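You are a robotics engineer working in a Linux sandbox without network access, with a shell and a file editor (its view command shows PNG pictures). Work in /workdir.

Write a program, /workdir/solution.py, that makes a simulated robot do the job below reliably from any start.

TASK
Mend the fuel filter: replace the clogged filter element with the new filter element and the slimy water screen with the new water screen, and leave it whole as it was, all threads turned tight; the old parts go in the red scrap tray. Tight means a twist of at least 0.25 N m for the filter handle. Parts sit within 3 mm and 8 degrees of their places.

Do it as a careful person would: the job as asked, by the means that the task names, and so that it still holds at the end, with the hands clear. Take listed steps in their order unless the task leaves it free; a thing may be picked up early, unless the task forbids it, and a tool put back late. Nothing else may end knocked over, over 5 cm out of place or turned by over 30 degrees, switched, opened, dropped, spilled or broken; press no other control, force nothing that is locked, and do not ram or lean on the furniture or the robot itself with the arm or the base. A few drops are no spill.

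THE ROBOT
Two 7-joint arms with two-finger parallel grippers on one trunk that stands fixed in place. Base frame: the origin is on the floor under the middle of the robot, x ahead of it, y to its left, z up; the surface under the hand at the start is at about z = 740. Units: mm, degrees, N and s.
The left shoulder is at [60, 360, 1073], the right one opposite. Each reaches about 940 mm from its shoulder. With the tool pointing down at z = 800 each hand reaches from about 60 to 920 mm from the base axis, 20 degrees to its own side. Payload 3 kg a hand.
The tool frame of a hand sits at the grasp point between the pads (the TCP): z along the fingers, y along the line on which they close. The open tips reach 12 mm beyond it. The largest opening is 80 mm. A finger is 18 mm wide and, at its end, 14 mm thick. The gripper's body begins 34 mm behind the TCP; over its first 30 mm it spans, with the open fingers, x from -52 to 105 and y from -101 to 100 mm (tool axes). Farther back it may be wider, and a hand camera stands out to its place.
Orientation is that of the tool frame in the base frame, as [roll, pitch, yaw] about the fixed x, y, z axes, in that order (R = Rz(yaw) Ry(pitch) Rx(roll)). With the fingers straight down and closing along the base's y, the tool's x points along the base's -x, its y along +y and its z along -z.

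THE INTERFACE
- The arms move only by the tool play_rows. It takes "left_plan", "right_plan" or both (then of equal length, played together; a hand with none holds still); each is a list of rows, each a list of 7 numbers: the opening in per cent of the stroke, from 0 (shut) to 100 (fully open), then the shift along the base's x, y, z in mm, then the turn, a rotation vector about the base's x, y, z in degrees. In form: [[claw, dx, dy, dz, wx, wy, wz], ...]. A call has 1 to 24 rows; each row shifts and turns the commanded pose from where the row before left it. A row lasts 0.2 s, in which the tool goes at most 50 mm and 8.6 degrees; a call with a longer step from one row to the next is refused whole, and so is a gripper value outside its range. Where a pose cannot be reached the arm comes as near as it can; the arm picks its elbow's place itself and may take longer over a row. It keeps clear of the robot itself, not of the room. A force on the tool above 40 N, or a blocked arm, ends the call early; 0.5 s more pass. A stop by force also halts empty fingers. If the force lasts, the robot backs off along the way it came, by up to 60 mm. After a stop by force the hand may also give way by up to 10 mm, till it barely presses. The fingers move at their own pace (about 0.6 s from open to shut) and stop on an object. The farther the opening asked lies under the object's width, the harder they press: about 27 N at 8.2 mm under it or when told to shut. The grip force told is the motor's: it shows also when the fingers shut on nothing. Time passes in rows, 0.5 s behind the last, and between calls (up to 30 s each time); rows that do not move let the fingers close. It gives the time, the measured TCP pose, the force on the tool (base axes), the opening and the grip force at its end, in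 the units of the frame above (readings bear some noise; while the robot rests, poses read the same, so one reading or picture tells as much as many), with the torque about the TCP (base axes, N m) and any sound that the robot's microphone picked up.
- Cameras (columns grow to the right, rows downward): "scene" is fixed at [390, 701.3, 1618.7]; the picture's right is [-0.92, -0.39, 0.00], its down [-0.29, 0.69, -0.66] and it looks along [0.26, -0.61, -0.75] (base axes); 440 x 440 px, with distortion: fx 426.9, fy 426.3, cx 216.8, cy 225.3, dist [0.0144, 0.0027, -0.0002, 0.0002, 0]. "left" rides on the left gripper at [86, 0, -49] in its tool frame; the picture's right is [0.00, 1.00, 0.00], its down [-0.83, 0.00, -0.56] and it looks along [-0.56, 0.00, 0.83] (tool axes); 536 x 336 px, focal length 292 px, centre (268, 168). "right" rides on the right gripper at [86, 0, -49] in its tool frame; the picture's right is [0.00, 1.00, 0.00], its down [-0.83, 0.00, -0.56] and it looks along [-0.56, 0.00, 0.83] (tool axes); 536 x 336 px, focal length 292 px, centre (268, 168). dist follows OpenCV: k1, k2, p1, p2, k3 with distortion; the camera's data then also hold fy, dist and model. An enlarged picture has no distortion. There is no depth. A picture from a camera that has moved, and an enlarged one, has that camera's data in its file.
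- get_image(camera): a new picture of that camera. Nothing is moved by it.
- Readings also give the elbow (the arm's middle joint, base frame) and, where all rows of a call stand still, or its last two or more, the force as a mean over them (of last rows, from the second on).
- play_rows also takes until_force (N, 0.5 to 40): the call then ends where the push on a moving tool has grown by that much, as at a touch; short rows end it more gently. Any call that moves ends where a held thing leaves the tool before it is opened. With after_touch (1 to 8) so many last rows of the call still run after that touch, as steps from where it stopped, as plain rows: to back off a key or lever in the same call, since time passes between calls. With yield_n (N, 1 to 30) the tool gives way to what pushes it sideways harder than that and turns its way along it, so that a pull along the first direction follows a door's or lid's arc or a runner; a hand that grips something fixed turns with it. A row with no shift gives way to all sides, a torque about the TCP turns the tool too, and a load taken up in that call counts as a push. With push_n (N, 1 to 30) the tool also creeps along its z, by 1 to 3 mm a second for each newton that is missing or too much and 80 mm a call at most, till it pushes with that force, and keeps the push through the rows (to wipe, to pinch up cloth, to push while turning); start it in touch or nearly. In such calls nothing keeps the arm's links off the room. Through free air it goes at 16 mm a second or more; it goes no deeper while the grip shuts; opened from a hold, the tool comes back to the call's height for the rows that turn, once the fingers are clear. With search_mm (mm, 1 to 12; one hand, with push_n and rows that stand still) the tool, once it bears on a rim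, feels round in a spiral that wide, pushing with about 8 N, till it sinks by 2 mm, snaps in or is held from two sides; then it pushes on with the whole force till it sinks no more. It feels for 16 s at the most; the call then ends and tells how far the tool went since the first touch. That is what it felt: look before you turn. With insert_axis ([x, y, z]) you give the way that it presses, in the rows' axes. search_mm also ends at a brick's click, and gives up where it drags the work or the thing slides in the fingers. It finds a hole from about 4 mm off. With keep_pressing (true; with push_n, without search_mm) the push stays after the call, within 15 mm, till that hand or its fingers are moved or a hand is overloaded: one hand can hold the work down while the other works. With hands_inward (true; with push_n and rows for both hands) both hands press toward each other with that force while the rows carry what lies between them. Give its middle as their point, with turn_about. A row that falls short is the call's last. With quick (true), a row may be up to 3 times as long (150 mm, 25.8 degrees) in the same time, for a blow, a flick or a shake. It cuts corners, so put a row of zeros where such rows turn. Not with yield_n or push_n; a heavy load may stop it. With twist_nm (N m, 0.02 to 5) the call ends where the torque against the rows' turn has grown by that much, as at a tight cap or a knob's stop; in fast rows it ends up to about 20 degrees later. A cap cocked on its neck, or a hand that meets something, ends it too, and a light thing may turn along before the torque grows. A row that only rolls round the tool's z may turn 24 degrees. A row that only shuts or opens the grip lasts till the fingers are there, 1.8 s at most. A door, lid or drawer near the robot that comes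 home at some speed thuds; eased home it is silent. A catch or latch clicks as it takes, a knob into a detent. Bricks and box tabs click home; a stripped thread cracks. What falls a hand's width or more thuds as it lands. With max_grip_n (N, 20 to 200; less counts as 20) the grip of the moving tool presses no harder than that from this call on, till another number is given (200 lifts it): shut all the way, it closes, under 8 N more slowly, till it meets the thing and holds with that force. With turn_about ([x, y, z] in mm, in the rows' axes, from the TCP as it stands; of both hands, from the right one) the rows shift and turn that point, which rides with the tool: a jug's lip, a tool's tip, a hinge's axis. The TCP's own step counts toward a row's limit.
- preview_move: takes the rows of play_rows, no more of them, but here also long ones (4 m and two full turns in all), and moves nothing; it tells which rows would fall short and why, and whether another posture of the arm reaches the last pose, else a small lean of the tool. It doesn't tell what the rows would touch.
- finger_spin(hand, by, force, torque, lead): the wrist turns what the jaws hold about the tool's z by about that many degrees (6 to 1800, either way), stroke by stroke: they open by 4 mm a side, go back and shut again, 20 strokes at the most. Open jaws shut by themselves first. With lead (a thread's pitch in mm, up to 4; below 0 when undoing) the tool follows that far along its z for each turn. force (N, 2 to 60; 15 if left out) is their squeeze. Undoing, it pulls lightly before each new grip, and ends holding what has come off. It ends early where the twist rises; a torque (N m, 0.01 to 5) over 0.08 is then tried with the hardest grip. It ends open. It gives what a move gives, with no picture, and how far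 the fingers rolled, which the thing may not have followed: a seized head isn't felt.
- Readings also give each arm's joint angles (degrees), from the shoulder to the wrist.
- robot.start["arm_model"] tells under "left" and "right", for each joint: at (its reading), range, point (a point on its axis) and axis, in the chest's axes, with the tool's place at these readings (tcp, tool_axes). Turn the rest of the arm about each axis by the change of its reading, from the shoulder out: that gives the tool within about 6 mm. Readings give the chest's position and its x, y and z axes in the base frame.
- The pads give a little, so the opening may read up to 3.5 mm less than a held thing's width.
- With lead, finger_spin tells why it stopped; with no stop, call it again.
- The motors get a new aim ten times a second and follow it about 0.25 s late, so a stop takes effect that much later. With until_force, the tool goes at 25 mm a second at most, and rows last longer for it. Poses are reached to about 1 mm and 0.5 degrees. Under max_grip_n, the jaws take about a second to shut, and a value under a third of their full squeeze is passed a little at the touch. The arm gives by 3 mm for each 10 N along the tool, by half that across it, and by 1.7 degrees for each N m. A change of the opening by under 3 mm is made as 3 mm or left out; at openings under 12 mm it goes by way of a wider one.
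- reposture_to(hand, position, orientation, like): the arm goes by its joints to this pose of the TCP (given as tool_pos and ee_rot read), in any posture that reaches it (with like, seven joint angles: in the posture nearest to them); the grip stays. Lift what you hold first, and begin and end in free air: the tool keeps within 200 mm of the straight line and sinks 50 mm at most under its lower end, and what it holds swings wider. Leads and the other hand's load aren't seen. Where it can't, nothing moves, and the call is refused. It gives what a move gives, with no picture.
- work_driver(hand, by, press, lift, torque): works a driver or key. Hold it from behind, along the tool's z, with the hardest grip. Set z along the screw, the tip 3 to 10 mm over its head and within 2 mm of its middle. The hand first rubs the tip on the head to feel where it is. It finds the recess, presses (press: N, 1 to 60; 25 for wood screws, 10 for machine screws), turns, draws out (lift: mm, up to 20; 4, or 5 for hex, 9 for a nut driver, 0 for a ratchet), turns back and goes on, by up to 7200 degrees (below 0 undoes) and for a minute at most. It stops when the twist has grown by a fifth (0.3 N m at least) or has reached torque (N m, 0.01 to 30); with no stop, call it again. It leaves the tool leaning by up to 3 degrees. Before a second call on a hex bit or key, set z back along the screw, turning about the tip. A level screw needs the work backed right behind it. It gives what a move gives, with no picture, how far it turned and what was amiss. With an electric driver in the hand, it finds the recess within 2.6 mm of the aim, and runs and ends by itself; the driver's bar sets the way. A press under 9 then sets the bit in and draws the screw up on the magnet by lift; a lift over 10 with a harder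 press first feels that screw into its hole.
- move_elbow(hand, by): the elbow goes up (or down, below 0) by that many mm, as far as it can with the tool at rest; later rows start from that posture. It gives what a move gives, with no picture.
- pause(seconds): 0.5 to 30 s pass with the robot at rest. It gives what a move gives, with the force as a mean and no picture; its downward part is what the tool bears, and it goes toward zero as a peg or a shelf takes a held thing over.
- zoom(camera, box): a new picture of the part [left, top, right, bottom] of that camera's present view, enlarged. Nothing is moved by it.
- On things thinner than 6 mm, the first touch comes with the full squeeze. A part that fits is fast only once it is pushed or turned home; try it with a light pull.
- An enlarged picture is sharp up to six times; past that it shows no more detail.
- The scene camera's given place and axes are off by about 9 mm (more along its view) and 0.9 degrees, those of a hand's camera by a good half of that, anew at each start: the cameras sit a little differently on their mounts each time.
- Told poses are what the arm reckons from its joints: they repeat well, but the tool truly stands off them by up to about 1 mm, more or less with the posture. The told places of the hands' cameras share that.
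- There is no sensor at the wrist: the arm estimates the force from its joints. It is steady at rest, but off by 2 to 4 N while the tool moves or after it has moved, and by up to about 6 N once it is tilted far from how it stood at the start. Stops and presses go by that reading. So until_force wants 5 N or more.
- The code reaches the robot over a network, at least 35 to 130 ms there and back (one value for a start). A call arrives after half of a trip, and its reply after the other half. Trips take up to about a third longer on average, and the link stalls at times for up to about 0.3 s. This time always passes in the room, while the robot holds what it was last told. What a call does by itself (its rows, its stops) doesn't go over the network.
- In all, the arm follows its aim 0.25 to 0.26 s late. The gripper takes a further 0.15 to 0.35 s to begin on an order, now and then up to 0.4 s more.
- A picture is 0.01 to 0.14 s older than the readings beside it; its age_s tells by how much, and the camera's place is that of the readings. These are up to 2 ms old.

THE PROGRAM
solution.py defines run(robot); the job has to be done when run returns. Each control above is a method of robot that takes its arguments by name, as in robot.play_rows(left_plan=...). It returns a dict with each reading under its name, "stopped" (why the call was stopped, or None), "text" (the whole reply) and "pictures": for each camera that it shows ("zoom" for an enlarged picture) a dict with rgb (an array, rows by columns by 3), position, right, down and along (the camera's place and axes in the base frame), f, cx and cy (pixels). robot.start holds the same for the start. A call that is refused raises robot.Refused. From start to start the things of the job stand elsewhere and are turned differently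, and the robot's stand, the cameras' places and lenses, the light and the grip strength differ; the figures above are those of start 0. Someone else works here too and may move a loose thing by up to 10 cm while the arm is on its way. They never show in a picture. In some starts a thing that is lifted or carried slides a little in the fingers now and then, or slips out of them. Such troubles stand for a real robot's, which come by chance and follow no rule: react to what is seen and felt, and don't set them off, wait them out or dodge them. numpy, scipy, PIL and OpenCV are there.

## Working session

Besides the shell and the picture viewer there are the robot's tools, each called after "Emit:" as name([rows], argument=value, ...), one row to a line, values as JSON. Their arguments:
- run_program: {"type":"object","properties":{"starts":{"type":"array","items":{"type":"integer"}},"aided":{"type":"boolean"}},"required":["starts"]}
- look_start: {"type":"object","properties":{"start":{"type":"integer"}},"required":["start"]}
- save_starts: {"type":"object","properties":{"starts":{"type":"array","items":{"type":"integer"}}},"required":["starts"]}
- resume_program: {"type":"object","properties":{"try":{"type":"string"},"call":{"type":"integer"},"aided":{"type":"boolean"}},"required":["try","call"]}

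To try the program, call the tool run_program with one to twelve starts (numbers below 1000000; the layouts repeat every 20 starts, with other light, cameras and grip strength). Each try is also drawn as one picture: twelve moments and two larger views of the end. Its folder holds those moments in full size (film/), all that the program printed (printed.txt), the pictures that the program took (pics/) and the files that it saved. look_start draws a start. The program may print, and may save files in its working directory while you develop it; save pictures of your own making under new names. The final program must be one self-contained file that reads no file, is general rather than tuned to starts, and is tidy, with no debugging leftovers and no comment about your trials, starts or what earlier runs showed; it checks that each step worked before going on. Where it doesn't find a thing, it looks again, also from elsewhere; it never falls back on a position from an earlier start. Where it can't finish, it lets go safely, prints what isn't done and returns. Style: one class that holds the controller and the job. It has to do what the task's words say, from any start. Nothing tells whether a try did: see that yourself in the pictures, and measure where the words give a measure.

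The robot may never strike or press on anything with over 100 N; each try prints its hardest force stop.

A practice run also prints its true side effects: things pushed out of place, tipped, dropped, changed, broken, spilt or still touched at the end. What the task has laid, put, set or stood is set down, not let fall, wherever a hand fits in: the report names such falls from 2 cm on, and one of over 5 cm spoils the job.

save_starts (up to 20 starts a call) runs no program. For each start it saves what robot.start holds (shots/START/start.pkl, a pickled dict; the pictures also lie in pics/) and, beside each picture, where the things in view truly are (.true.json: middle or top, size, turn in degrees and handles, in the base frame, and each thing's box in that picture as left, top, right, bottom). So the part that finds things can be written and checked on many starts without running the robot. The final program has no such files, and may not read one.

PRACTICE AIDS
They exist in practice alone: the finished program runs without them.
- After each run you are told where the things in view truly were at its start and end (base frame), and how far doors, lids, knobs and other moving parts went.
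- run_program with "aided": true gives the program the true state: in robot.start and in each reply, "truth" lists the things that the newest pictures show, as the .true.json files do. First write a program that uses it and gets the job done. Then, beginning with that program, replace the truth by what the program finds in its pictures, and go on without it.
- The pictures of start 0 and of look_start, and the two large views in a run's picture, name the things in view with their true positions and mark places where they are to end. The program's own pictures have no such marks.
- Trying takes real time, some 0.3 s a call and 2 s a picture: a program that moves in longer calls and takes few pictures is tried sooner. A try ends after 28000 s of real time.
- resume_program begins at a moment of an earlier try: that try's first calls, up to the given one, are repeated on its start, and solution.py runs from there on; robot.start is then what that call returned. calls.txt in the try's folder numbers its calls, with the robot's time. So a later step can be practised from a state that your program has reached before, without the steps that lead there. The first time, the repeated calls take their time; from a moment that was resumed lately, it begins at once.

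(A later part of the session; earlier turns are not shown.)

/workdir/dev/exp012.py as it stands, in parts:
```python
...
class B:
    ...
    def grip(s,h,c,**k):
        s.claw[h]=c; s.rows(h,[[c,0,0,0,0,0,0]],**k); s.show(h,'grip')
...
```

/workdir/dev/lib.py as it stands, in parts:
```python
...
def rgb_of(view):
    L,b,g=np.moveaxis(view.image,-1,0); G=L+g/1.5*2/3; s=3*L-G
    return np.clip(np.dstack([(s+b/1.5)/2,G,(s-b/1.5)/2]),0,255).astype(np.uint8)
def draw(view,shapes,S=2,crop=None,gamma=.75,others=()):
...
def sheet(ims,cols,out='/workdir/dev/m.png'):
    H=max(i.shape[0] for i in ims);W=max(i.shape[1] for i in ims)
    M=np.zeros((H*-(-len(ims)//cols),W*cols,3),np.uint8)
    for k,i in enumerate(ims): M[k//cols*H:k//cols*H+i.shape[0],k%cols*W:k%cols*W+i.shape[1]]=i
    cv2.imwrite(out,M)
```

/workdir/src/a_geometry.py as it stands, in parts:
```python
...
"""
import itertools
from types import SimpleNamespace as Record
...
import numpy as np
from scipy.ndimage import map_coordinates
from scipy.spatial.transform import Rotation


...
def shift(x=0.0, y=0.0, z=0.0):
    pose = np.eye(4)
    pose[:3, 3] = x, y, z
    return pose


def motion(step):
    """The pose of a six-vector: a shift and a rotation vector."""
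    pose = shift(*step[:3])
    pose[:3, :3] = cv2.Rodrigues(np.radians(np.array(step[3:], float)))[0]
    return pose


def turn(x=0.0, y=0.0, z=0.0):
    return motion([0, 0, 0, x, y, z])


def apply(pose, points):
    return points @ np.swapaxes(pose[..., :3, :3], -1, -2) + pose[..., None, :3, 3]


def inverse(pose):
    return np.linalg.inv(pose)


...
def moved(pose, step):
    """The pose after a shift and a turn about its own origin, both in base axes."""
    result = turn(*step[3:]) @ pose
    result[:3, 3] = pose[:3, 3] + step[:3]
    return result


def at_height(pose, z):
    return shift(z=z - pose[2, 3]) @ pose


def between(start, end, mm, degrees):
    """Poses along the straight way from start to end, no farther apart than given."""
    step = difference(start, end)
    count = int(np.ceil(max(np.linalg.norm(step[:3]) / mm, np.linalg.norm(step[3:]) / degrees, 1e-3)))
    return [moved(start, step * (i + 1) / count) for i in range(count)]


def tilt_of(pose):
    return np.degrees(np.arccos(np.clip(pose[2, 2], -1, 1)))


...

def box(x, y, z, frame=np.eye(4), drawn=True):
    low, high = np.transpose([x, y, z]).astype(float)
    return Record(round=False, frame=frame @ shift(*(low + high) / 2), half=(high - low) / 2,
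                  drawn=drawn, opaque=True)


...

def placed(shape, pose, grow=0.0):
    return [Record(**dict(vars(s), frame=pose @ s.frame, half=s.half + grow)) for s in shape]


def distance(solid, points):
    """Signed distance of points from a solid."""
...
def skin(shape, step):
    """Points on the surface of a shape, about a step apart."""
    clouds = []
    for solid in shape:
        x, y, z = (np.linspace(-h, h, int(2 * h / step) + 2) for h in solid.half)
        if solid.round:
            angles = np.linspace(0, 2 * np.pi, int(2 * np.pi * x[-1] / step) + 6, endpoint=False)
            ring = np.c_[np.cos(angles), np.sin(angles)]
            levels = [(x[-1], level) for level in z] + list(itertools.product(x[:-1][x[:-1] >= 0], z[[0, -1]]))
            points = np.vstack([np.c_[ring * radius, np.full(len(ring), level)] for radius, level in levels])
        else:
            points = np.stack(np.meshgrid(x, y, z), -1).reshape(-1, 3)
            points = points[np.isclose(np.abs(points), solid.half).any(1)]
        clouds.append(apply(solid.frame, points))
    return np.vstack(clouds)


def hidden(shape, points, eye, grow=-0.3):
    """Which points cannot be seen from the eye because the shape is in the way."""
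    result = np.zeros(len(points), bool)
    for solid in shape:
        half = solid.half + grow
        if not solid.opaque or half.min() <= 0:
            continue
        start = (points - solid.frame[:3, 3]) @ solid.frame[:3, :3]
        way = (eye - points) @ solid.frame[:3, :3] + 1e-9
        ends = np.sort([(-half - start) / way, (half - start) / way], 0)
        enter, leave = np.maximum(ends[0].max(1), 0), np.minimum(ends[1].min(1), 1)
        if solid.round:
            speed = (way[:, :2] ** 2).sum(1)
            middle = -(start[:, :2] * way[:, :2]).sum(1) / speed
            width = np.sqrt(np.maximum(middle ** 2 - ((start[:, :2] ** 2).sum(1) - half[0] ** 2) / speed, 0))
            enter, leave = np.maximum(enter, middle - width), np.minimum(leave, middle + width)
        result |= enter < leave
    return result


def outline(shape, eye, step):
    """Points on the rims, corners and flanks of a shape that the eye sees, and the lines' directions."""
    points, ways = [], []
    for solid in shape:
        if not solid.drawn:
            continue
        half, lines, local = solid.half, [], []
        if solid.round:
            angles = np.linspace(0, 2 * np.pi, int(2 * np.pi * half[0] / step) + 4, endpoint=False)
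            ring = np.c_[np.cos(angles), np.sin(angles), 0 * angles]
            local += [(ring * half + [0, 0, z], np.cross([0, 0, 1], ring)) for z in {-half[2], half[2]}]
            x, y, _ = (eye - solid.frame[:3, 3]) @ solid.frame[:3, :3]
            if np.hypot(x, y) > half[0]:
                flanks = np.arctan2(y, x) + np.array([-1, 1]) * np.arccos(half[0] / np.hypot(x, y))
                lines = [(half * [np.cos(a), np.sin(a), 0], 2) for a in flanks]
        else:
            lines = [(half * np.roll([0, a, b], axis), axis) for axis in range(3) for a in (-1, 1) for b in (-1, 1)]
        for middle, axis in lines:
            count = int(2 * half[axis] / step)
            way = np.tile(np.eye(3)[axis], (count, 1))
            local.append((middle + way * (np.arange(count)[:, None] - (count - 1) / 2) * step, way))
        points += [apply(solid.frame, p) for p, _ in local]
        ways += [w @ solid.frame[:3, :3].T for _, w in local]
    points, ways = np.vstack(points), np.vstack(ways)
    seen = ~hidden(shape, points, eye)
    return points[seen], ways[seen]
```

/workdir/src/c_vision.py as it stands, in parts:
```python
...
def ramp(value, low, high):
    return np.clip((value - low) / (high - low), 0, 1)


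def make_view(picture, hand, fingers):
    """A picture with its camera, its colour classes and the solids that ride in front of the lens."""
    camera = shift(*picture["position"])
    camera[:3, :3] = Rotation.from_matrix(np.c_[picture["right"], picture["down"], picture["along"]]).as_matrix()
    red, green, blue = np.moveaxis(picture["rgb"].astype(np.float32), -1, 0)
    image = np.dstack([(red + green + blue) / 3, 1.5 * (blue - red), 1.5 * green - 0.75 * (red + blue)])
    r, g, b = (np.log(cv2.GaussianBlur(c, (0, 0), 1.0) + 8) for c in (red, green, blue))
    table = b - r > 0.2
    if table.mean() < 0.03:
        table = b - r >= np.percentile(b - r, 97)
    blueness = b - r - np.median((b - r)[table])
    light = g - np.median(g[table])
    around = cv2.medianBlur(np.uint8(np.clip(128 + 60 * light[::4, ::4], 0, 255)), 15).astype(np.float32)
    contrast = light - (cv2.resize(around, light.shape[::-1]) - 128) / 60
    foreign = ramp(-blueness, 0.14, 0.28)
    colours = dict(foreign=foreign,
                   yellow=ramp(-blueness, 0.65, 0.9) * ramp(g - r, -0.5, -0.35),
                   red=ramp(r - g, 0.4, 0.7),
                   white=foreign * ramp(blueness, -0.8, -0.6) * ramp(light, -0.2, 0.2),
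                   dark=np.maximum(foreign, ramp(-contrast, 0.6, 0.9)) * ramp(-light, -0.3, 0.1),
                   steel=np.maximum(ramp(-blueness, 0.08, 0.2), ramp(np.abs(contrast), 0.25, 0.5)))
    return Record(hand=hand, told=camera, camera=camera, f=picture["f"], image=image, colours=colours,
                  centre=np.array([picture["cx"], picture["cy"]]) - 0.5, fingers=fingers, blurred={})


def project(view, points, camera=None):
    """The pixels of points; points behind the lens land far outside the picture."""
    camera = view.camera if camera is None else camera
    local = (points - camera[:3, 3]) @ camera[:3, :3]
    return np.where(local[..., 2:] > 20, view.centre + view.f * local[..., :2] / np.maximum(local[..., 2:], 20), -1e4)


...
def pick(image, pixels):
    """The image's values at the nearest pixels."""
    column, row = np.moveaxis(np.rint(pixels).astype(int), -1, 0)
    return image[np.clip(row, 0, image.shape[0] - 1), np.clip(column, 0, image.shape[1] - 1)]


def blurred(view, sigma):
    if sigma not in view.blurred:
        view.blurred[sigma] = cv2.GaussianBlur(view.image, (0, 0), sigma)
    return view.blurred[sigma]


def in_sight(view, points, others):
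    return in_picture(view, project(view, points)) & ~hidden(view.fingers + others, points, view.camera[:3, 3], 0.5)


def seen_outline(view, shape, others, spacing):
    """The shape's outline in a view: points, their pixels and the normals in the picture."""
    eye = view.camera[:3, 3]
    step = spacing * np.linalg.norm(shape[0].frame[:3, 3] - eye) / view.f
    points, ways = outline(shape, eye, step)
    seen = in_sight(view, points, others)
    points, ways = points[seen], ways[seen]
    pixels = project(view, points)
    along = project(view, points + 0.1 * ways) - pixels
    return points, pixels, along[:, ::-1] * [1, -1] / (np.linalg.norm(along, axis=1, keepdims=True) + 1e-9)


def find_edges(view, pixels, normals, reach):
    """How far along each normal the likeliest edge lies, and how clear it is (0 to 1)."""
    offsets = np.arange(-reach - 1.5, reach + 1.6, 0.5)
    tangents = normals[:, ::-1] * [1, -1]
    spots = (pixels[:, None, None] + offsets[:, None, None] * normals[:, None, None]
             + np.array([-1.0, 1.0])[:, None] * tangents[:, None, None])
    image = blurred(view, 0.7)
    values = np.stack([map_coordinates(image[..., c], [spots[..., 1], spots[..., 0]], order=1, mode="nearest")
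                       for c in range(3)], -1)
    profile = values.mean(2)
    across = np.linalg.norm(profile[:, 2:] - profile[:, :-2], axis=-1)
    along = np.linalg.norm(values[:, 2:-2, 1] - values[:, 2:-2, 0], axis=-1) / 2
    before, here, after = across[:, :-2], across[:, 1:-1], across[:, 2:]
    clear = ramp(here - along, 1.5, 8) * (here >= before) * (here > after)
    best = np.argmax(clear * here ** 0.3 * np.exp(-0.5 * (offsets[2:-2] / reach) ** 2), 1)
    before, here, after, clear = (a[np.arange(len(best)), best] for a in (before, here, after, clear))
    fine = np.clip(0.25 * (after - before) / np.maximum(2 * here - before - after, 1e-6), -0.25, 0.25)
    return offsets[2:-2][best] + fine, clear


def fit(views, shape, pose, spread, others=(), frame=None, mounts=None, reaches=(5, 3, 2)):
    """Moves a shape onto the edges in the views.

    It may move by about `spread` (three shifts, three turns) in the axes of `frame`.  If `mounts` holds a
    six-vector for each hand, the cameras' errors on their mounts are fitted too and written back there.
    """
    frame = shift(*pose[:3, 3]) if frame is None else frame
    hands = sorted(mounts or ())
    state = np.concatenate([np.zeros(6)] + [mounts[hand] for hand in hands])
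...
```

```bash
cd /workdir && df -h . | tail -1 && python - <<'E'
s=open('src/a_geometry.py').read()
a=s.index("def box("); b=s.index("def placed(")
s=s[:a]+'''def box(x, y, z, frame=np.eye(4), colour=None, drawn=True, opaque=True):
    """A solid between three pairs of bounds.  Its edges are looked for in pictures if it is `drawn`."""
    low, high = np.transpose([x, y, z]).astype(float)
    return Record(round=False, frame=frame @ shift(*(low + high) / 2), half=(high - low) / 2,
                  colour=colour, drawn=drawn, opaque=opaque)


def cylinder(radius, z, frame=np.eye(4), **looks):
    solid = box((-radius, radius), (-radius, radius), z, frame, **looks)
    solid.round = True
    return solid


def ring(radius, z):
    return cylinder(radius, (z, z))


'''+s[b:]
s=s.replace("ring = np.c_[np.cos(angles), np.sin(angles)]","circle = np.c_[np.cos(angles), np.sin(angles)]").replace("np.c_[ring * radius, np.full(len(ring), level)] for radius, level in levels","np.c_[circle * r, np.full(len(circle), level)] for r, level in levels")
s=s.replace("ring = np.c_[np.cos(angles), np.sin(angles), 0 * angles]","circle = np.c_[np.cos(angles), np.sin(angles), 0 * angles]").replace("(ring * half + [0, 0, z], np.cross([0, 0, 1], ring))","(circle * half + [0, 0, z], circle[:, [1, 0, 2]] * [-1, 1, 0])")
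s=s.replace("from scipy.ndimage import map_coordinates\n","from scipy.ndimage import map_coordinates\nfrom scipy.optimize import least_squares\n")
s=s.replace('''def tilt_of(pose):
    return np.degrees(np.arccos(np.clip(pose[2, 2], -1, 1)))
''','''def along(way, mm, degrees):
    """Poses from a way's first to its last, no farther apart than given."""
    return np.array([way[0]] + [pose for leg in itertools.pairwise(way) for pose in between(*leg, mm, degrees)])


def gap(first, second):
    return np.linalg.norm(first[:3, 3] - second[:3, 3])


def tilt_of(pose):
    return np.degrees(np.arccos(np.clip(pose[2, 2], -1, 1)))


def lattice(step, x=0.0, y=0.0, z=0.0):
    """Points a step apart round the origin, out to the given distances."""
    lines = [step * np.arange(-(reach // step), reach // step + 1) for reach in (x, y, z)]
    return np.stack(np.meshgrid(*lines, indexing="ij"), -1).reshape(-1, 3)


def best_apart(points, costs, spacing, count):
    """The indices of the cheapest points that keep some way from each other."""
    chosen, costs = [], np.array(costs, float)
    while len(chosen) < count and np.isfinite(costs).any():
        chosen.append(np.argmin(costs))
        costs[np.linalg.norm(points - points[chosen[-1]], axis=1) < spacing] = np.inf
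    return chosen
''')
s=s.replace('''def hidden(''','''def collides(cloud, poses, solids):
    """For each pose, whether it brings a point of the cloud into one of the solids."""
    points = apply(np.asarray(poses), cloud)
    low, high = points.min(1), points.max(1)
    hit = np.zeros(len(points), bool)
    for solid in solids:
        middle, reach = solid.frame[:3, 3], np.abs(solid.frame[:3, :3]) @ solid.half
        near = np.flatnonzero(~hit & (low < middle + reach).all(1) & (high > middle - reach).all(1))
        which, point = np.nonzero(np.abs(points[near, :, 2] - middle[2]) < reach[2])
        hit[near[which[distance(solid, points[near[which], point]) < 0]]] = True
    return hit


def hidden(''')
open('src/a_geometry.py','w').write(s)
E
cat > src/b_models.py <<'E'
# --------------------------------------------------------------------------------------------- models

SIDES = {"left": 1, "right": -1}
TABLE_HEIGHT = 740.0
POST_TOP = 174.0
TRAY_FLOOR = 4.0
PITCH = 1.5
THREAD_LENGTH = 6.5
ALL_ROUND = range(0, 360, 15)
SPARE_LEANS = (0, 20, -20, 35, -35, 45, -45, 60, -60, 120, -120, 135, -135, 150, -150)

FILTER, TRAY, LEAFLET = "filter", "scrap tray", "leaflet"
HANDLE, COVER, SPRING = "filter handle", "filter cover", "spring plate"
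OLD_ELEMENT, NEW_ELEMENT = "clogged filter element", "new filter element"
OLD_SCREEN, NEW_SCREEN = "slimy water screen", "new water screen"
POST, ASIDE = "post", "table"


def grips(level, width, leans, azimuths=ALL_ROUND):
    """Ways to pinch a part at a level of its axis, the best first.  A positive lean raises the camera."""
    return [Record(level=level, width=width, lean=lean, azimuths=azimuths) for lean in leans]


def thing(shape, grain=8, tilts=(0,), period=0, seat=None, usual=(), spare=(), seat_lean=None):
    """A model with its origin under its middle.

    It is sought in steps of `grain`, can rest at the `tilts` and looks the same after a turn by `period`
    (0 if it is round).  On the post it sits at `seat`, where the hand may have to lean by `seat_lean`.
    """
    cloud = skin(shape, grain)
    return Record(shape=shape, cloud=cloud, middle=np.array([0, 0, cloud[:, 2].max() / 2]), grain=grain,
                  size=np.linalg.norm(np.ptp(cloud, axis=0)), tilts=tilts, period=period, seat=seat,
                  usual=list(usual), spare=list(spare), seat_lean=seat_lean)


def element(cap, paper):
    shape = [cylinder(28, (0, 2), colour=cap), cylinder(27.5, (2, 54), colour=paper),
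             cylinder(28, (54, 56), colour=cap), ring(7, 0), ring(7, 56)]
    return thing(shape, tilts=(0, 90), seat=66, usual=grips(46, 55, (50, 55, 60)),
                 spare=grips(46, 55, SPARE_LEANS[:7]))


def screen(colour, leans):
    shape = [cylinder(27, (0, 24), colour=colour), ring(7, 0), ring(7, 24)]
    return thing(shape, tilts=(0, 90), seat=42, usual=grips(21, 53, leans), seat_lean=70,
                 spare=grips(18, 53, SPARE_LEANS[:9]))


PIPE = shift(z=24) @ turn(x=90)
MODELS = {
    FILTER: thing([box((-54.5, 54.5), (-66, 66), (0, 6.5), colour="dark"), cylinder(43, (6.5, 49)), ring(37, 49),
                   cylinder(6, (49, 160)), cylinder(4.8, (160, POST_TOP)), cylinder(11, (-66, 66), PIPE, drawn=False),
                   cylinder(8, (66, 77), PIPE, colour="red"), cylinder(8, (-77, -66), PIPE, colour="red"),
                   cylinder(9, (53, 61), shift(z=18) @ turn(y=-90), colour="yellow")], grain=12, period=360),
    TRAY: thing([box((-95, 95), (-65, 65), (0, TRAY_FLOOR), colour="red")]
                + [box((-100, 100), y, (0, 35), colour="red") for y in ((-70, -65), (65, 70))]
                + [box(x, (-70, 70), (0, 35), colour="red") for x in ((-100, -95), (95, 100))], grain=20, period=180),
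    LEAFLET: thing([box((0, 3), (-210, 210), (0, 297), shift(x=-96) @ turn(y=27), colour="white"),
                    box((-20, 96), (-210, 210), (0, 140), drawn=False)], grain=40, period=360),
    HANDLE: thing([cylinder(11, (0, 28), colour="yellow"),
                   cylinder(5.5, (-30, 30), shift(z=22.5) @ turn(y=90), colour="yellow")],
                  grain=6, tilts=(0, 90, 180), period=180, seat=161, usual=grips(18, 22, (0,), (0, 180)),
                  spare=grips(22.5, 60, SPARE_LEANS, (90, 270))),
    COVER: thing([cylinder(35.5, (0, 8), colour="dark", opaque=False), cylinder(35.5, (8, 102), opaque=False),
                  cylinder(16, (103, 119), colour="dark")],
                 tilts=(0, 90, 180), seat=42, usual=grips(117.5, 32, (0,)) + grips(118.5, 32, (-10, 10)),
                 spare=grips(119.5, 32, SPARE_LEANS[1:9]) + grips(10, 71, SPARE_LEANS[9:])),
    SPRING: thing([cylinder(20, (0, 3), colour="steel"), cylinder(12, (3, 18), colour="steel")],
                  grain=6, tilts=(0, 116, 180), seat=122, usual=grips(20, 25, (0, -10, 10)),
                  spare=grips(19, 25, SPARE_LEANS[1:9]) + grips(1.5, 40, SPARE_LEANS)),
    OLD_ELEMENT: element("dark", "dark"),
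    NEW_ELEMENT: element("white", "foreign"),
    OLD_SCREEN: screen("dark", (25, 30)),
    NEW_SCREEN: screen("yellow", (50, 45)),
}
WRIST = 207.0
LENS = shift(86, 0, -49) @ turn(y=-34)
HAND_BODY = [box((-22, 22), (-102, 102), (-45, -34)), box((-32, 32), (-102, 102), (-100, -45)),
             box((-52, -32), (-15, 15), (-85, -45)), box((32, 92), (-8, 8), (-95, -68)),
             box((-12, 12), (-12, 12), (-30, -6), LENS), cylinder(48, (-WRIST, -100))]


def fingers(opening):
    return [box((-x, x), (opening / 2, opening / 2 + thickness), z, turn(z=side))
            for x, thickness, z in ((9, 14, (-8, 12)), (10.5, 26, (-34, -8))) for side in (0, 180)]


@functools.cache
def hand_cloud(opening):
    return np.vstack([skin(HAND_BODY, 10), skin(fingers(opening), 6)])


def opening_for(grip):
    return min(80, grip.width + 22)


def middle_of(model, pose):
    return pose[:3, :3] @ model.middle + pose[:3, 3]


def resting(model, attitude, spot):
    """The pose of a thing that is turned as given, with its middle over the spot and its foot on it."""
    x, y, _ = middle_of(model, attitude)
    return shift(*spot) @ shift(-x, -y, -apply(attitude, model.cloud)[:, 2].min()) @ attitude


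def attitudes(model, step, tilts=None):
    """The ways in which a thing can rest, a step apart in their heading."""
    return [turn(z=heading) @ turn(x=tilt) for tilt in tilts or model.tilts
            for heading in range(0, 360 if tilt % 180 else model.period or 1, step)]


E
sed -i 's/^import itertools/import functools\nimport itertools/' src/a_geometry.py
python - <<'E'
s=open('/workdir/src/c_vision.py').read()
a=s.index("def make_view("); b=s.index("def project(")
s=s[:a]+'''def log_colours(picture):
    """Blueness, redness and lightness of every pixel, as logarithms."""
    red, green, blue = np.moveaxis(np.log(cv2.GaussianBlur(picture["rgb"].astype(np.float32), (0, 0), 1) + 8), -1, 0)
    return np.stack([blue - red, red - green, green])


def table_tone(picture):
    """The colour of the blue table, as this camera renders it."""
    colours = log_colours(picture)
    return np.median(colours[:, colours[0] >= np.percentile(colours[0], 65)], axis=1)


def make_view(picture, tone, mount, blinds):
    """A picture with its camera, its colour classes and the solids that ride in front of the lens."""
    camera = shift(*picture["position"])
    camera[:3, :3] = Rotation.from_matrix(np.c_[picture["right"], picture["down"], picture["along"]]).as_matrix()
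    red, green, blue = np.moveaxis(picture["rgb"].astype(np.float32), -1, 0)
    image = np.dstack([(red + green + blue) / 3, 1.5 * (blue - red), 1.5 * green - 0.75 * (red + blue)])
    blueness, redness, light = log_colours(picture) - tone[:, None, None]
    around = cv2.medianBlur(np.uint8(np.clip(128 + 60 * light[::4, ::4], 0, 255)), 21).astype(np.float32)
    contrast = light - (cv2.resize(around, light.shape[::-1]) - 128) / 60
    is_red = ramp(redness, 0.65, 0.9)
    foreign = ramp(-blueness, 0.16, 0.3) * (1 - is_red)
    colours = dict(foreign=foreign, red=is_red,
                   yellow=foreign * ramp(-blueness, 0.7, 0.95) * ramp(light, -1.3, -0.9),
                   white=foreign * ramp(blueness, -0.85, -0.65) * ramp(light, -0.3, 0.1),
                   dark=np.maximum(foreign, ramp(-contrast, 0.6, 0.9) * (1 - is_red)) * ramp(-light, -0.3, 0.1),
                   steel=np.maximum(ramp(-blueness, 0.1, 0.22), ramp(np.abs(contrast), 0.25, 0.5)) * (1 - is_red))
    return Record(camera=camera @ mount, f=picture["f"], centre=np.array([picture["cx"], picture["cy"]]) - 0.5,
                  image=image, colours=colours, blinds=blinds, blurred={})


'''+s[b:]
s=s.replace("view.fingers + others","view.blinds + others")
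a=s.index("def seen_outline("); b=s.index("def find_edges(")
s=s[:a]+'''def pixels_per_mm(view, point):
    return view.f / np.linalg.norm(point - view.camera[:3, 3])


def seen_outline(view, shape, others, spacing):
    """The shape's outline in a view, some pixels apart: points, their pixels and the normals in the picture."""
    points, ways = outline(shape, view.camera[:3, 3], spacing / pixels_per_mm(view, shape[0].frame[:3, 3]))
    seen = in_sight(view, points, others)
    points, ways = points[seen], ways[seen]
    pixels = project(view, points)
    ahead = project(view, points + 0.1 * ways) - pixels
    return points, pixels, ahead[:, ::-1] * [1, -1] / (np.linalg.norm(ahead, axis=1, keepdims=True) + 1e-9)


'''+s[b:]
s=s.replace("    along = np.linalg.norm(values","    clutter = np.linalg.norm(values").replace("ramp(here - along, 1.5, 8)","ramp(here - clutter, 1.5, 8)")
a=s.index("def fit(")
s=s[:a]+'''def fit(views, shape, pose, spread, others, axes=np.eye(4)):
    """Moves a shape onto the edges in the views, by about `spread` (three shifts, three turns) in the `axes`."""
    frame = axes.copy()
    frame[:3, 3] = pose[:3, 3]
    inner, state, prior = inverse(frame) @ pose, np.zeros(6), 1 / np.array(spread, float) ** 2
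    for reach in (5, 3, 2):
        now = frame @ motion(state) @ inner
        nudges = np.array([frame @ motion(state + 0.01 * unit) @ inner for unit in np.eye(6)]) @ inverse(now)
        parts = []
        for view in views:
            points, pixels, normals = seen_outline(view, placed(shape, now), others, 3)
            offsets, clear = find_edges(view, pixels, normals, reach)
            slopes = ((project(view, apply(nudges, points)) - pixels) * normals).sum(-1) / 0.01
            parts.append(np.vstack([slopes, offsets, clear * min(2, 100 / max(len(points), 1))]))
        slopes, (offsets, weights) = np.split(np.hstack(parts), [6])
        step = np.zeros(6)
        for _ in range(5):
            weighted = slopes * weights / (1 + (3 * (step @ slopes - offsets) / reach) ** 2)
            step = np.linalg.solve(weighted @ slopes.T + np.diag(prior), weighted @ offsets - prior * state)
        state += step
    return frame @ motion(state) @ inner


def coloured_points(shape, step):
    return [(solid.colour, skin([solid], step)) for solid in shape if solid.colour]


def likeness(views, shape, others, slack, shifts=np.zeros((1, 3))):
    """For each shift of a shape, how well the views show its edges, to `slack` mm, and its colours (0 to 1)."""
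    edges, colours = [np.zeros((len(shifts), 6))], [np.zeros((len(shifts), 3))]
    marks = coloured_points(shape, max(5, shape[0].half.max() / 4))
    for view in views:
        reach = max(1.5, slack * pixels_per_mm(view, shape[0].frame[:3, 3]))
        image = blurred(view, max(0.7, round(reach / 3)))
        points, _, normals = seen_outline(view, shape, others, 2 * reach)
        pixels = project(view, points + shifts[:, None])
        across, clutter = (np.linalg.norm(pick(image, pixels + way) - pick(image, pixels - way), axis=-1)
                           for way in (reach * normals, reach * normals[:, ::-1] * [1, -1]))
        edges.append(ramp(across - 1.5 * clutter, 4, 18))
        for colour, points in marks:
            points = points[in_sight(view, points, others) & ~hidden(shape, points, view.camera[:3, 3])]
            colours.append(pick(view.colours[colour], project(view, points + shifts[:, None])))
    return np.hstack(edges).mean(1) * np.hstack(colours).mean(1)


def match(views, shape, poses, shifts, spread, others, axes=np.eye(4)):
    """The best score and pose of a shape, out of some poses, each tried at all shifts."""
    step = np.abs(shifts[shifts != 0]).min(initial=2)
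    scores = [likeness(views, placed(shape, pose), others, step, shifts) for pose in poses]
    results = []
    for i in np.argsort([-score.max() for score in scores])[:4]:
        pose = fit(views, shape, shift(*shifts[scores[i].argmax()]) @ poses[i], spread, others, axes)
        results.append((likeness(views, placed(shape, pose), others, 1)[0], pose))
    return max(results, key=lambda result: result[0])


def uncovered(view, solids):
    """A mask of the pixels that none of the solids covers, with a rim of zeros."""
    mask = np.pad(np.ones(np.array(view.image.shape[:2]) - 2, np.float32), 1)
    for solid in placed(view.blinds + solids, np.eye(4), 4):
        pixels = project(view, skin([solid], solid.half.max() / 2))
        pixels = pixels[(np.abs(pixels) < 5e3).all(1)]
        if len(pixels):
            cv2.fillConvexPoly(mask, cv2.convexHull(np.int32(pixels)), 0)
    return mask


def likely_places(views, model, shape, spots, others, count):
    """Poses on the spots where the views show the shape's colours against a plain ground, the best first."""
    masks = [uncovered(view, others) for view in views]
    marks = coloured_points(shape, 2 * model.grain)
    halo = [("foreign", skin(placed(shape[:1], np.eye(4), 2 * model.grain), 3 * model.grain))]

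    def mean_colour(points_by_colour, pose, where):
        total, weight = np.zeros(len(where)), 0.0
        for (view, mask), (colour, points) in itertools.product(zip(views, masks), points_by_colour):
            pixels = project(view, apply(pose, points) + where[:, None])
            seen = pick(mask, pixels)
            total += (seen * pick(view.colours[colour], pixels)).sum(1)
            weight = weight + seen.sum(1) + 0.15 * len(points)
        return total / weight

    poses = [resting(model, attitude, (0, 0, 0)) for attitude in attitudes(model, 30)]
    sparse = [(colour, points[::5]) for colour, points in marks]
    spots = spots[np.max([mean_colour(sparse, pose, spots) for pose in poses[::3]], 0) > 0.1]
    scores = np.array([mean_colour(marks, pose, spots) - 0.7 * mean_colour(halo, pose, spots) for pose in poses])
    return [shift(*spots[i]) @ poses[scores[:, i].argmax()]
            for i in best_apart(spots, -scores.max(0), 5 * model.grain, count)]


def calibrate(sightings, cloud):
    """One pose of the filter and each camera's error on its mount, from where single views saw the filter."""
    first = sightings[0].pose
    spread = np.array([20, 20, 1.5, 0.2, 0.2, 10] + [4, 4, 5, 0.5, 0.5, 0.5] * len(SIDES))

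    def unpack(state):
        return moved(at_height(first, TABLE_HEIGHT), state[:6]), dict(zip(SIDES, map(motion, state[6:].reshape(-1, 6))))

    def errors(state):
        pose, mounts = unpack(state)
        misses = [(project(s.view, apply(pose, cloud), s.view.camera @ mounts[s.hand])
                   - project(s.view, apply(s.pose, cloud))).ravel() for s in sightings]
        return np.concatenate([state / spread] + [miss * 4 / np.sqrt(len(cloud)) for miss in misses])

    return unpack(least_squares(errors, np.zeros(len(spread))).x)


'''
open('/workdir/src/c_vision.py','w').write(s)
E
cat > dev/t.py <<'E'
exec(open('/workdir/dev/lib.py').read())
def truth(s):
    d={}
    for c in ('scene','left','right'):
        j=json.load(open(f'shots/{s}/pics/000_{c}.true.json')); j=j if isinstance(j,list) else j.get('things',j)
        for t in j: d[t['name']]=t
    return d
def toolof(st,h):
    T=shift(*st[h+'_tool_pos']); T[:3,:3]=Rotation.from_euler('xyz',st[h+'_ee_rot'],degrees=True).as_matrix(); return T
def startviews(s):
    st=pickle.load(open(f'shots/{s}/start.pkl','rb'))
    return [make_view(st['pictures'][h],table_tone(st['pictures'][h]),np.eye(4),placed(fingers(80),toolof(st,h))) for h in SIDES]
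if __name__=='__main__':
  ims=[]
  for s in (0,3,8,14,17):
    v=startviews(s)[s%2]; ims.append(rgb_of(v))
    c=v.colours; ims.append(np.uint8(255*np.dstack([c['white'],np.maximum(c['yellow'],c['white']),np.maximum(np.maximum(c['red'],c['yellow']),c['white'])])))
    ims.append(np.uint8(255*np.dstack([c['steel'],c['dark'],c['foreign']])*uncovered(v,[])[...,None]))
  sheet(ims,3)
E
python dev/t.py
```

```text
/dev/vda        252G  1.6G   80G   2% /
```

View /workdir/dev/m.png

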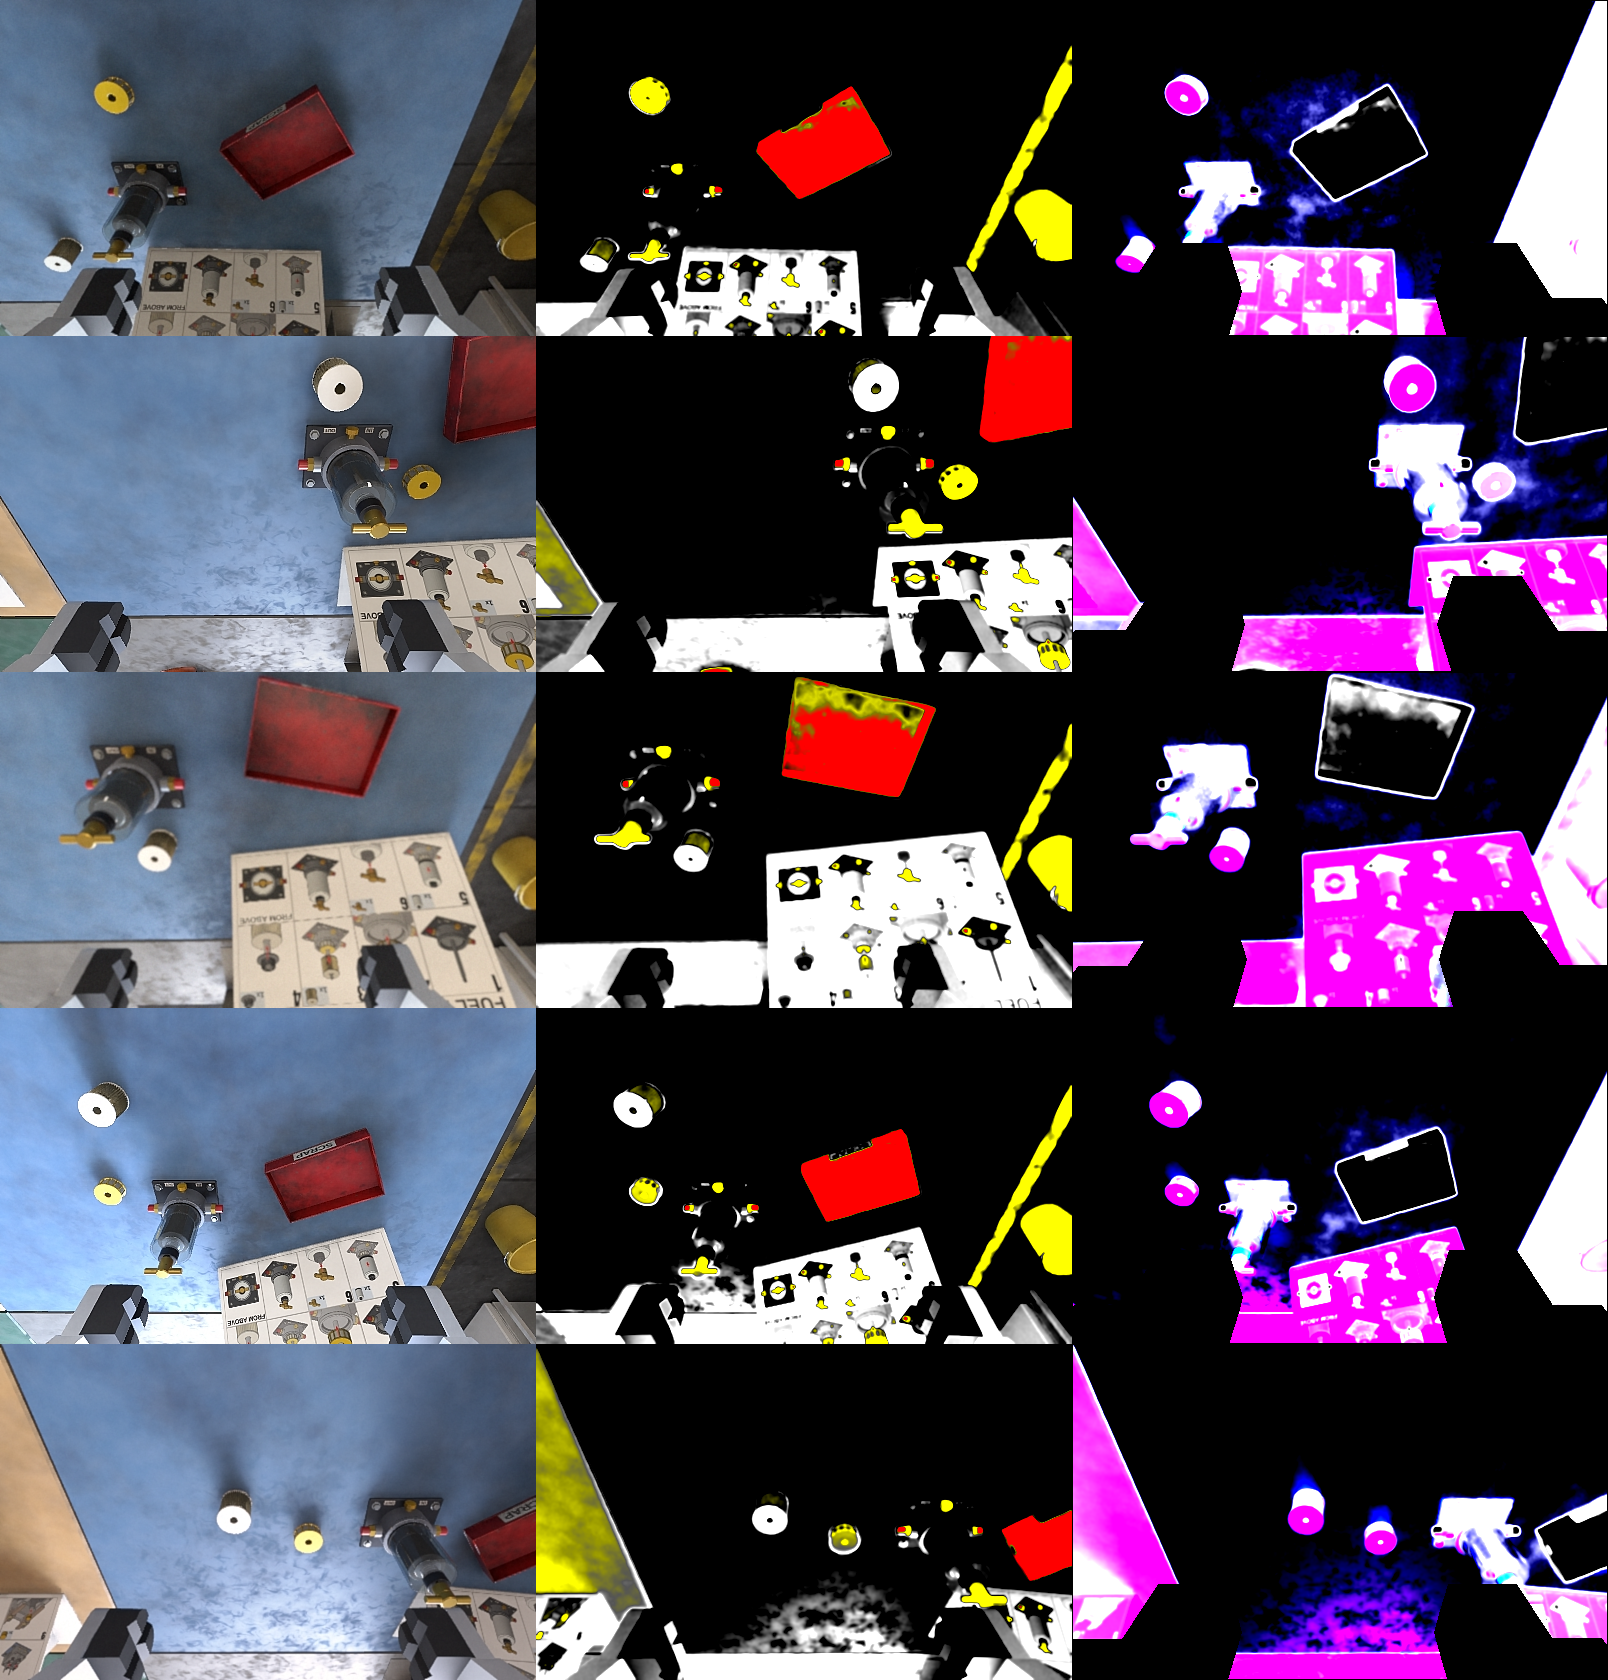

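```bash
cd /workdir && python - <<'E'
s=open('/workdir/src/c_vision.py').read()
s=s.replace("    is_red = ramp(redness, 0.65, 0.9)\n","    warmth = -blueness - redness\n    is_red = ramp(redness - warmth, 0.12, 0.3) * ramp(redness, 0.3, 0.45)\n")
s=s.replace("yellow=foreign * ramp(-blueness, 0.7, 0.95) * ramp(light, -1.3, -0.9)","yellow=ramp(warmth, 0.42, 0.65) * ramp(light, -1.3, -0.9)")
s=s.replace("white=foreign * ramp(blueness, -0.85, -0.65) *","white=foreign * ramp(-warmth, -0.6, -0.45) *")
open('/workdir/src/c_vision.py','w').write(s)
E
mv dev/t.py dev/st.py
cat > dev/t.py <<'E'
__name__='x'
exec(open('/workdir/dev/st.py').read())
stack=[OLD_SCREEN,OLD_ELEMENT,SPRING,COVER,HANDLE]
ims=[]
for s in range(20):
    V=startviews(s); tr=truth(s); others=[]; line=f'{s:2d}'
    for name,key in ((FILTER,'filter handle'),(TRAY,'scrap tray'),(LEAFLET,'leaflet'),(NEW_SCREEN,NEW_SCREEN),(NEW_ELEMENT,NEW_ELEMENT)):
        m=MODELS[name]; shape=m.shape+(sum((placed(MODELS[p].shape,shift(z=MODELS[p].seat)@turn(z=90)) for p in stack),[]) if name==FILTER else [])
        t0=time.time(); spots=lattice(m.grain,480,680)+[730,0,740]
        P=likely_places(V,m,shape,spots,others,4); t1=time.time()
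        R=[match(V[:1] if p[1,3]>0 else V[1:],shape,[resting(m,a,np.r_[middle_of(m,p)[:2],740]) for a in attitudes(m,15)],lattice(m.grain/2,1.5*m.grain,1.5*m.grain),[m.grain,m.grain,1,.3,.3,10],others) for p in P]
        k=int(np.argmax([r[0] for r in R])); best=R[k][1]; others=others+placed(shape,best)
        err=np.hypot(*(middle_of(m,best)[:2]-tr[key]['centre'][:2])) if key in tr else -1
        line+=f' | {k} e{err:4.0f} '+' '.join(f'{r[0]:.2f}' for r in R)+f' {t1-t0:.0f}+{time.time()-t1:.0f}s'
        if name==LEAFLET and s%3==0: ims.append(draw(V[0],[placed(shape,best)],1))
    print(line,flush=True)
sheet(ims,3)
E
time python dev/t.py
```

```text
 0 | 0 e   2 0.32 0.11 0.07 0.06 8+5s | 0 e  -1 0.63 0.11 0.11 0.15 0+2s | 3 e  -1 0.22 0.33 0.19 0.67 0+1s | 0 e   6 0.62 0.19 0.12 0.10 1+2s | 0 e 259 0.61 0.25 0.23 0.36 8+5s
 1 | 0 e   4 0.38 0.12 0.14 0.06 8+5s | 0 e  -1 0.45 0.06 0.12 0.11 0+3s | 2 e  -1 0.05 0.24 0.38 0.22 0+2s | 0 e   5 0.65 0.17 0.38 0.15 1+1s | 1 e 733 0.23 0.30 0.00 0.27 10+4s
 2 | 0 e   4 0.35 0.12 0.06 0.07 8+7s | 0 e   5 0.53 0.10 0.16 0.08 0+3s | 3 e  -1 0.15 0.23 0.21 0.39 0+2s | 0 e   9 0.60 0.12 0.21 0.29 1+2s | 0 e 365 0.25 0.23 0.21 0.12 14+5s
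 3 | 0 e  12 0.34 0.11 0.05 0.06 8+7s | 0 e  39 0.45 0.18 0.22 0.12 0+3s | 2 e 420 0.54 0.36 0.72 0.10 0+2s | 0 e   7 0.67 0.36 0.10 0.12 1+2s | 3 e 906 0.26 0.22 0.34 0.47 11+4s
 4 | 0 e  12 0.32 0.14 0.09 0.04 6+5s | 0 e  12 0.39 0.14 0.14 0.16 0+3s | 3 e  -1 0.24 0.39 0.11 0.39 0+2s | 0 e  11 0.78 0.51 0.46 0.21 1+1s | 1 e 674 0.29 0.45 0.35 0.24 11+4s
 5 | 0 e   5 0.33 0.11 0.07 0.09 8+7s | 0 e   8 0.33 0.22 0.26 0.09 0+3s | 3 e  -1 0.15 0.16 0.23 0.76 0+2s | 0 e   5 0.61 0.00 0.00 0.27 1+2s | 1 e 632 0.01 0.30 0.23 0.26 9+3s
 6 | 0 e   5 0.33 0.11 0.07 0.05 8+7s | 0 e   6 0.54 0.13 0.10 0.09 0+2s | 3 e  -1 0.13 0.21 0.29 0.58 0+2s | 0 e   3 0.58 0.24 0.43 0.31 1+1s | 0 e 718 0.33 0.26 0.32 0.22 8+4s
 7 | 0 e   3 0.36 0.11 0.06 0.05 8+5s | 0 e  11 0.55 0.14 0.21 0.16 0+2s | 2 e  -1 0.17 0.11 0.32 0.27 0+1s | 0 e   2 0.60 0.20 0.35 0.17 1+1s | 0 e 636 0.39 0.34 0.24 0.21 13+3s
 8 | 0 e  16 0.20 0.08 0.11 0.06 7+5s | 0 e  47 0.37 0.27 0.34 0.25 0+3s | 3 e  -1 0.25 0.29 0.12 0.46 0+2s | 1 e 985 0.22 0.50 0.14 0.15 1+1s | 3 e 394 0.32 0.32 0.33 0.35 7+5s
 9 | 0 e   6 0.34 0.10 0.08 0.07 8+5s | 0 e   6 0.60 0.11 0.12 0.13 0+2s | 2 e  -1 0.12 0.32 0.64 0.28 0+1s | 0 e   5 0.73 0.35 0.49 0.31 1+1s | 3 e 634 0.12 0.18 0.24 0.31 9+3s
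10 | 0 e   7 0.41 0.13 0.10 0.09 7+4s | 0 e   3 0.55 0.11 0.05 0.14 0+2s | 3 e  -1 0.14 0.26 0.14 0.60 0+1s | 0 e   7 0.69 0.27 0.40 0.20 1+1s | 3 e 585 0.30 0.25 0.00 0.32 5+3s
11 | 0 e   1 0.37 0.12 0.09 0.09 9+5s | 0 e   4 0.61 0.06 0.10 0.12 0+2s | 2 e  -1 0.21 0.23 0.64 0.23 0+1s | 0 e   1 0.72 0.22 0.37 0.50 1+1s | 2 e 246 0.18 0.20 0.65 0.25 10+3s
12 | 0 e   2 0.36 0.09 0.06 0.08 8+6s | 0 e   3 0.61 0.23 0.16 0.07 0+2s | 3 e  -1 0.35 0.16 0.41 0.63 0+1s | 0 e   6 0.59 0.14 0.26 0.12 1+1s | 3 e 595 0.00 0.27 0.00 0.27 6+5s
13 | 2 e   2 0.10 0.06 0.30 0.06 9+7s | 2 e   6 0.29 0.20 0.58 0.35 0+3s | 3 e  -1 0.16 0.22 0.35 0.53 0+1s | 0 e   7 0.61 0.45 0.12 0.26 2+1s | 0 e 646 0.27 0.19 0.17 0.21 11+3s
14 | 0 e   1 0.38 0.11 0.10 0.12 6+4s | 0 e  -1 0.65 0.15 0.10 0.11 0+2s | 0 e  -1 0.26 0.15 0.20 0.24 0+2s | 0 e   8 0.62 0.30 0.17 0.16 1+1s | 2 e 859 0.11 0.22 0.44 0.32 11+5s
15 | 2 e   7 0.10 0.09 0.31 0.10 10+5s | 0 e  -1 0.61 0.14 0.18 0.15 0+3s | 2 e  -1 0.17 0.20 0.43 0.25 0+1s | 1 e   6 0.31 0.60 0.19 0.22 1+1s | 3 e 767 0.12 0.26 0.12 0.49 10+3s
16 | 0 e   6 0.31 0.07 0.06 0.07 11+5s | 0 e  17 0.31 0.28 0.03 0.16 0+2s | 2 e  -1 0.16 0.15 0.24 0.21 0+1s | 0 e   8 0.69 0.49 0.36 0.28 1+1s | 3 e 820 0.32 0.16 0.32 0.49 12+3s
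Still running in the background as job /tmp/bash_jobs.1000/6684bf68686b (pid 2161).
```

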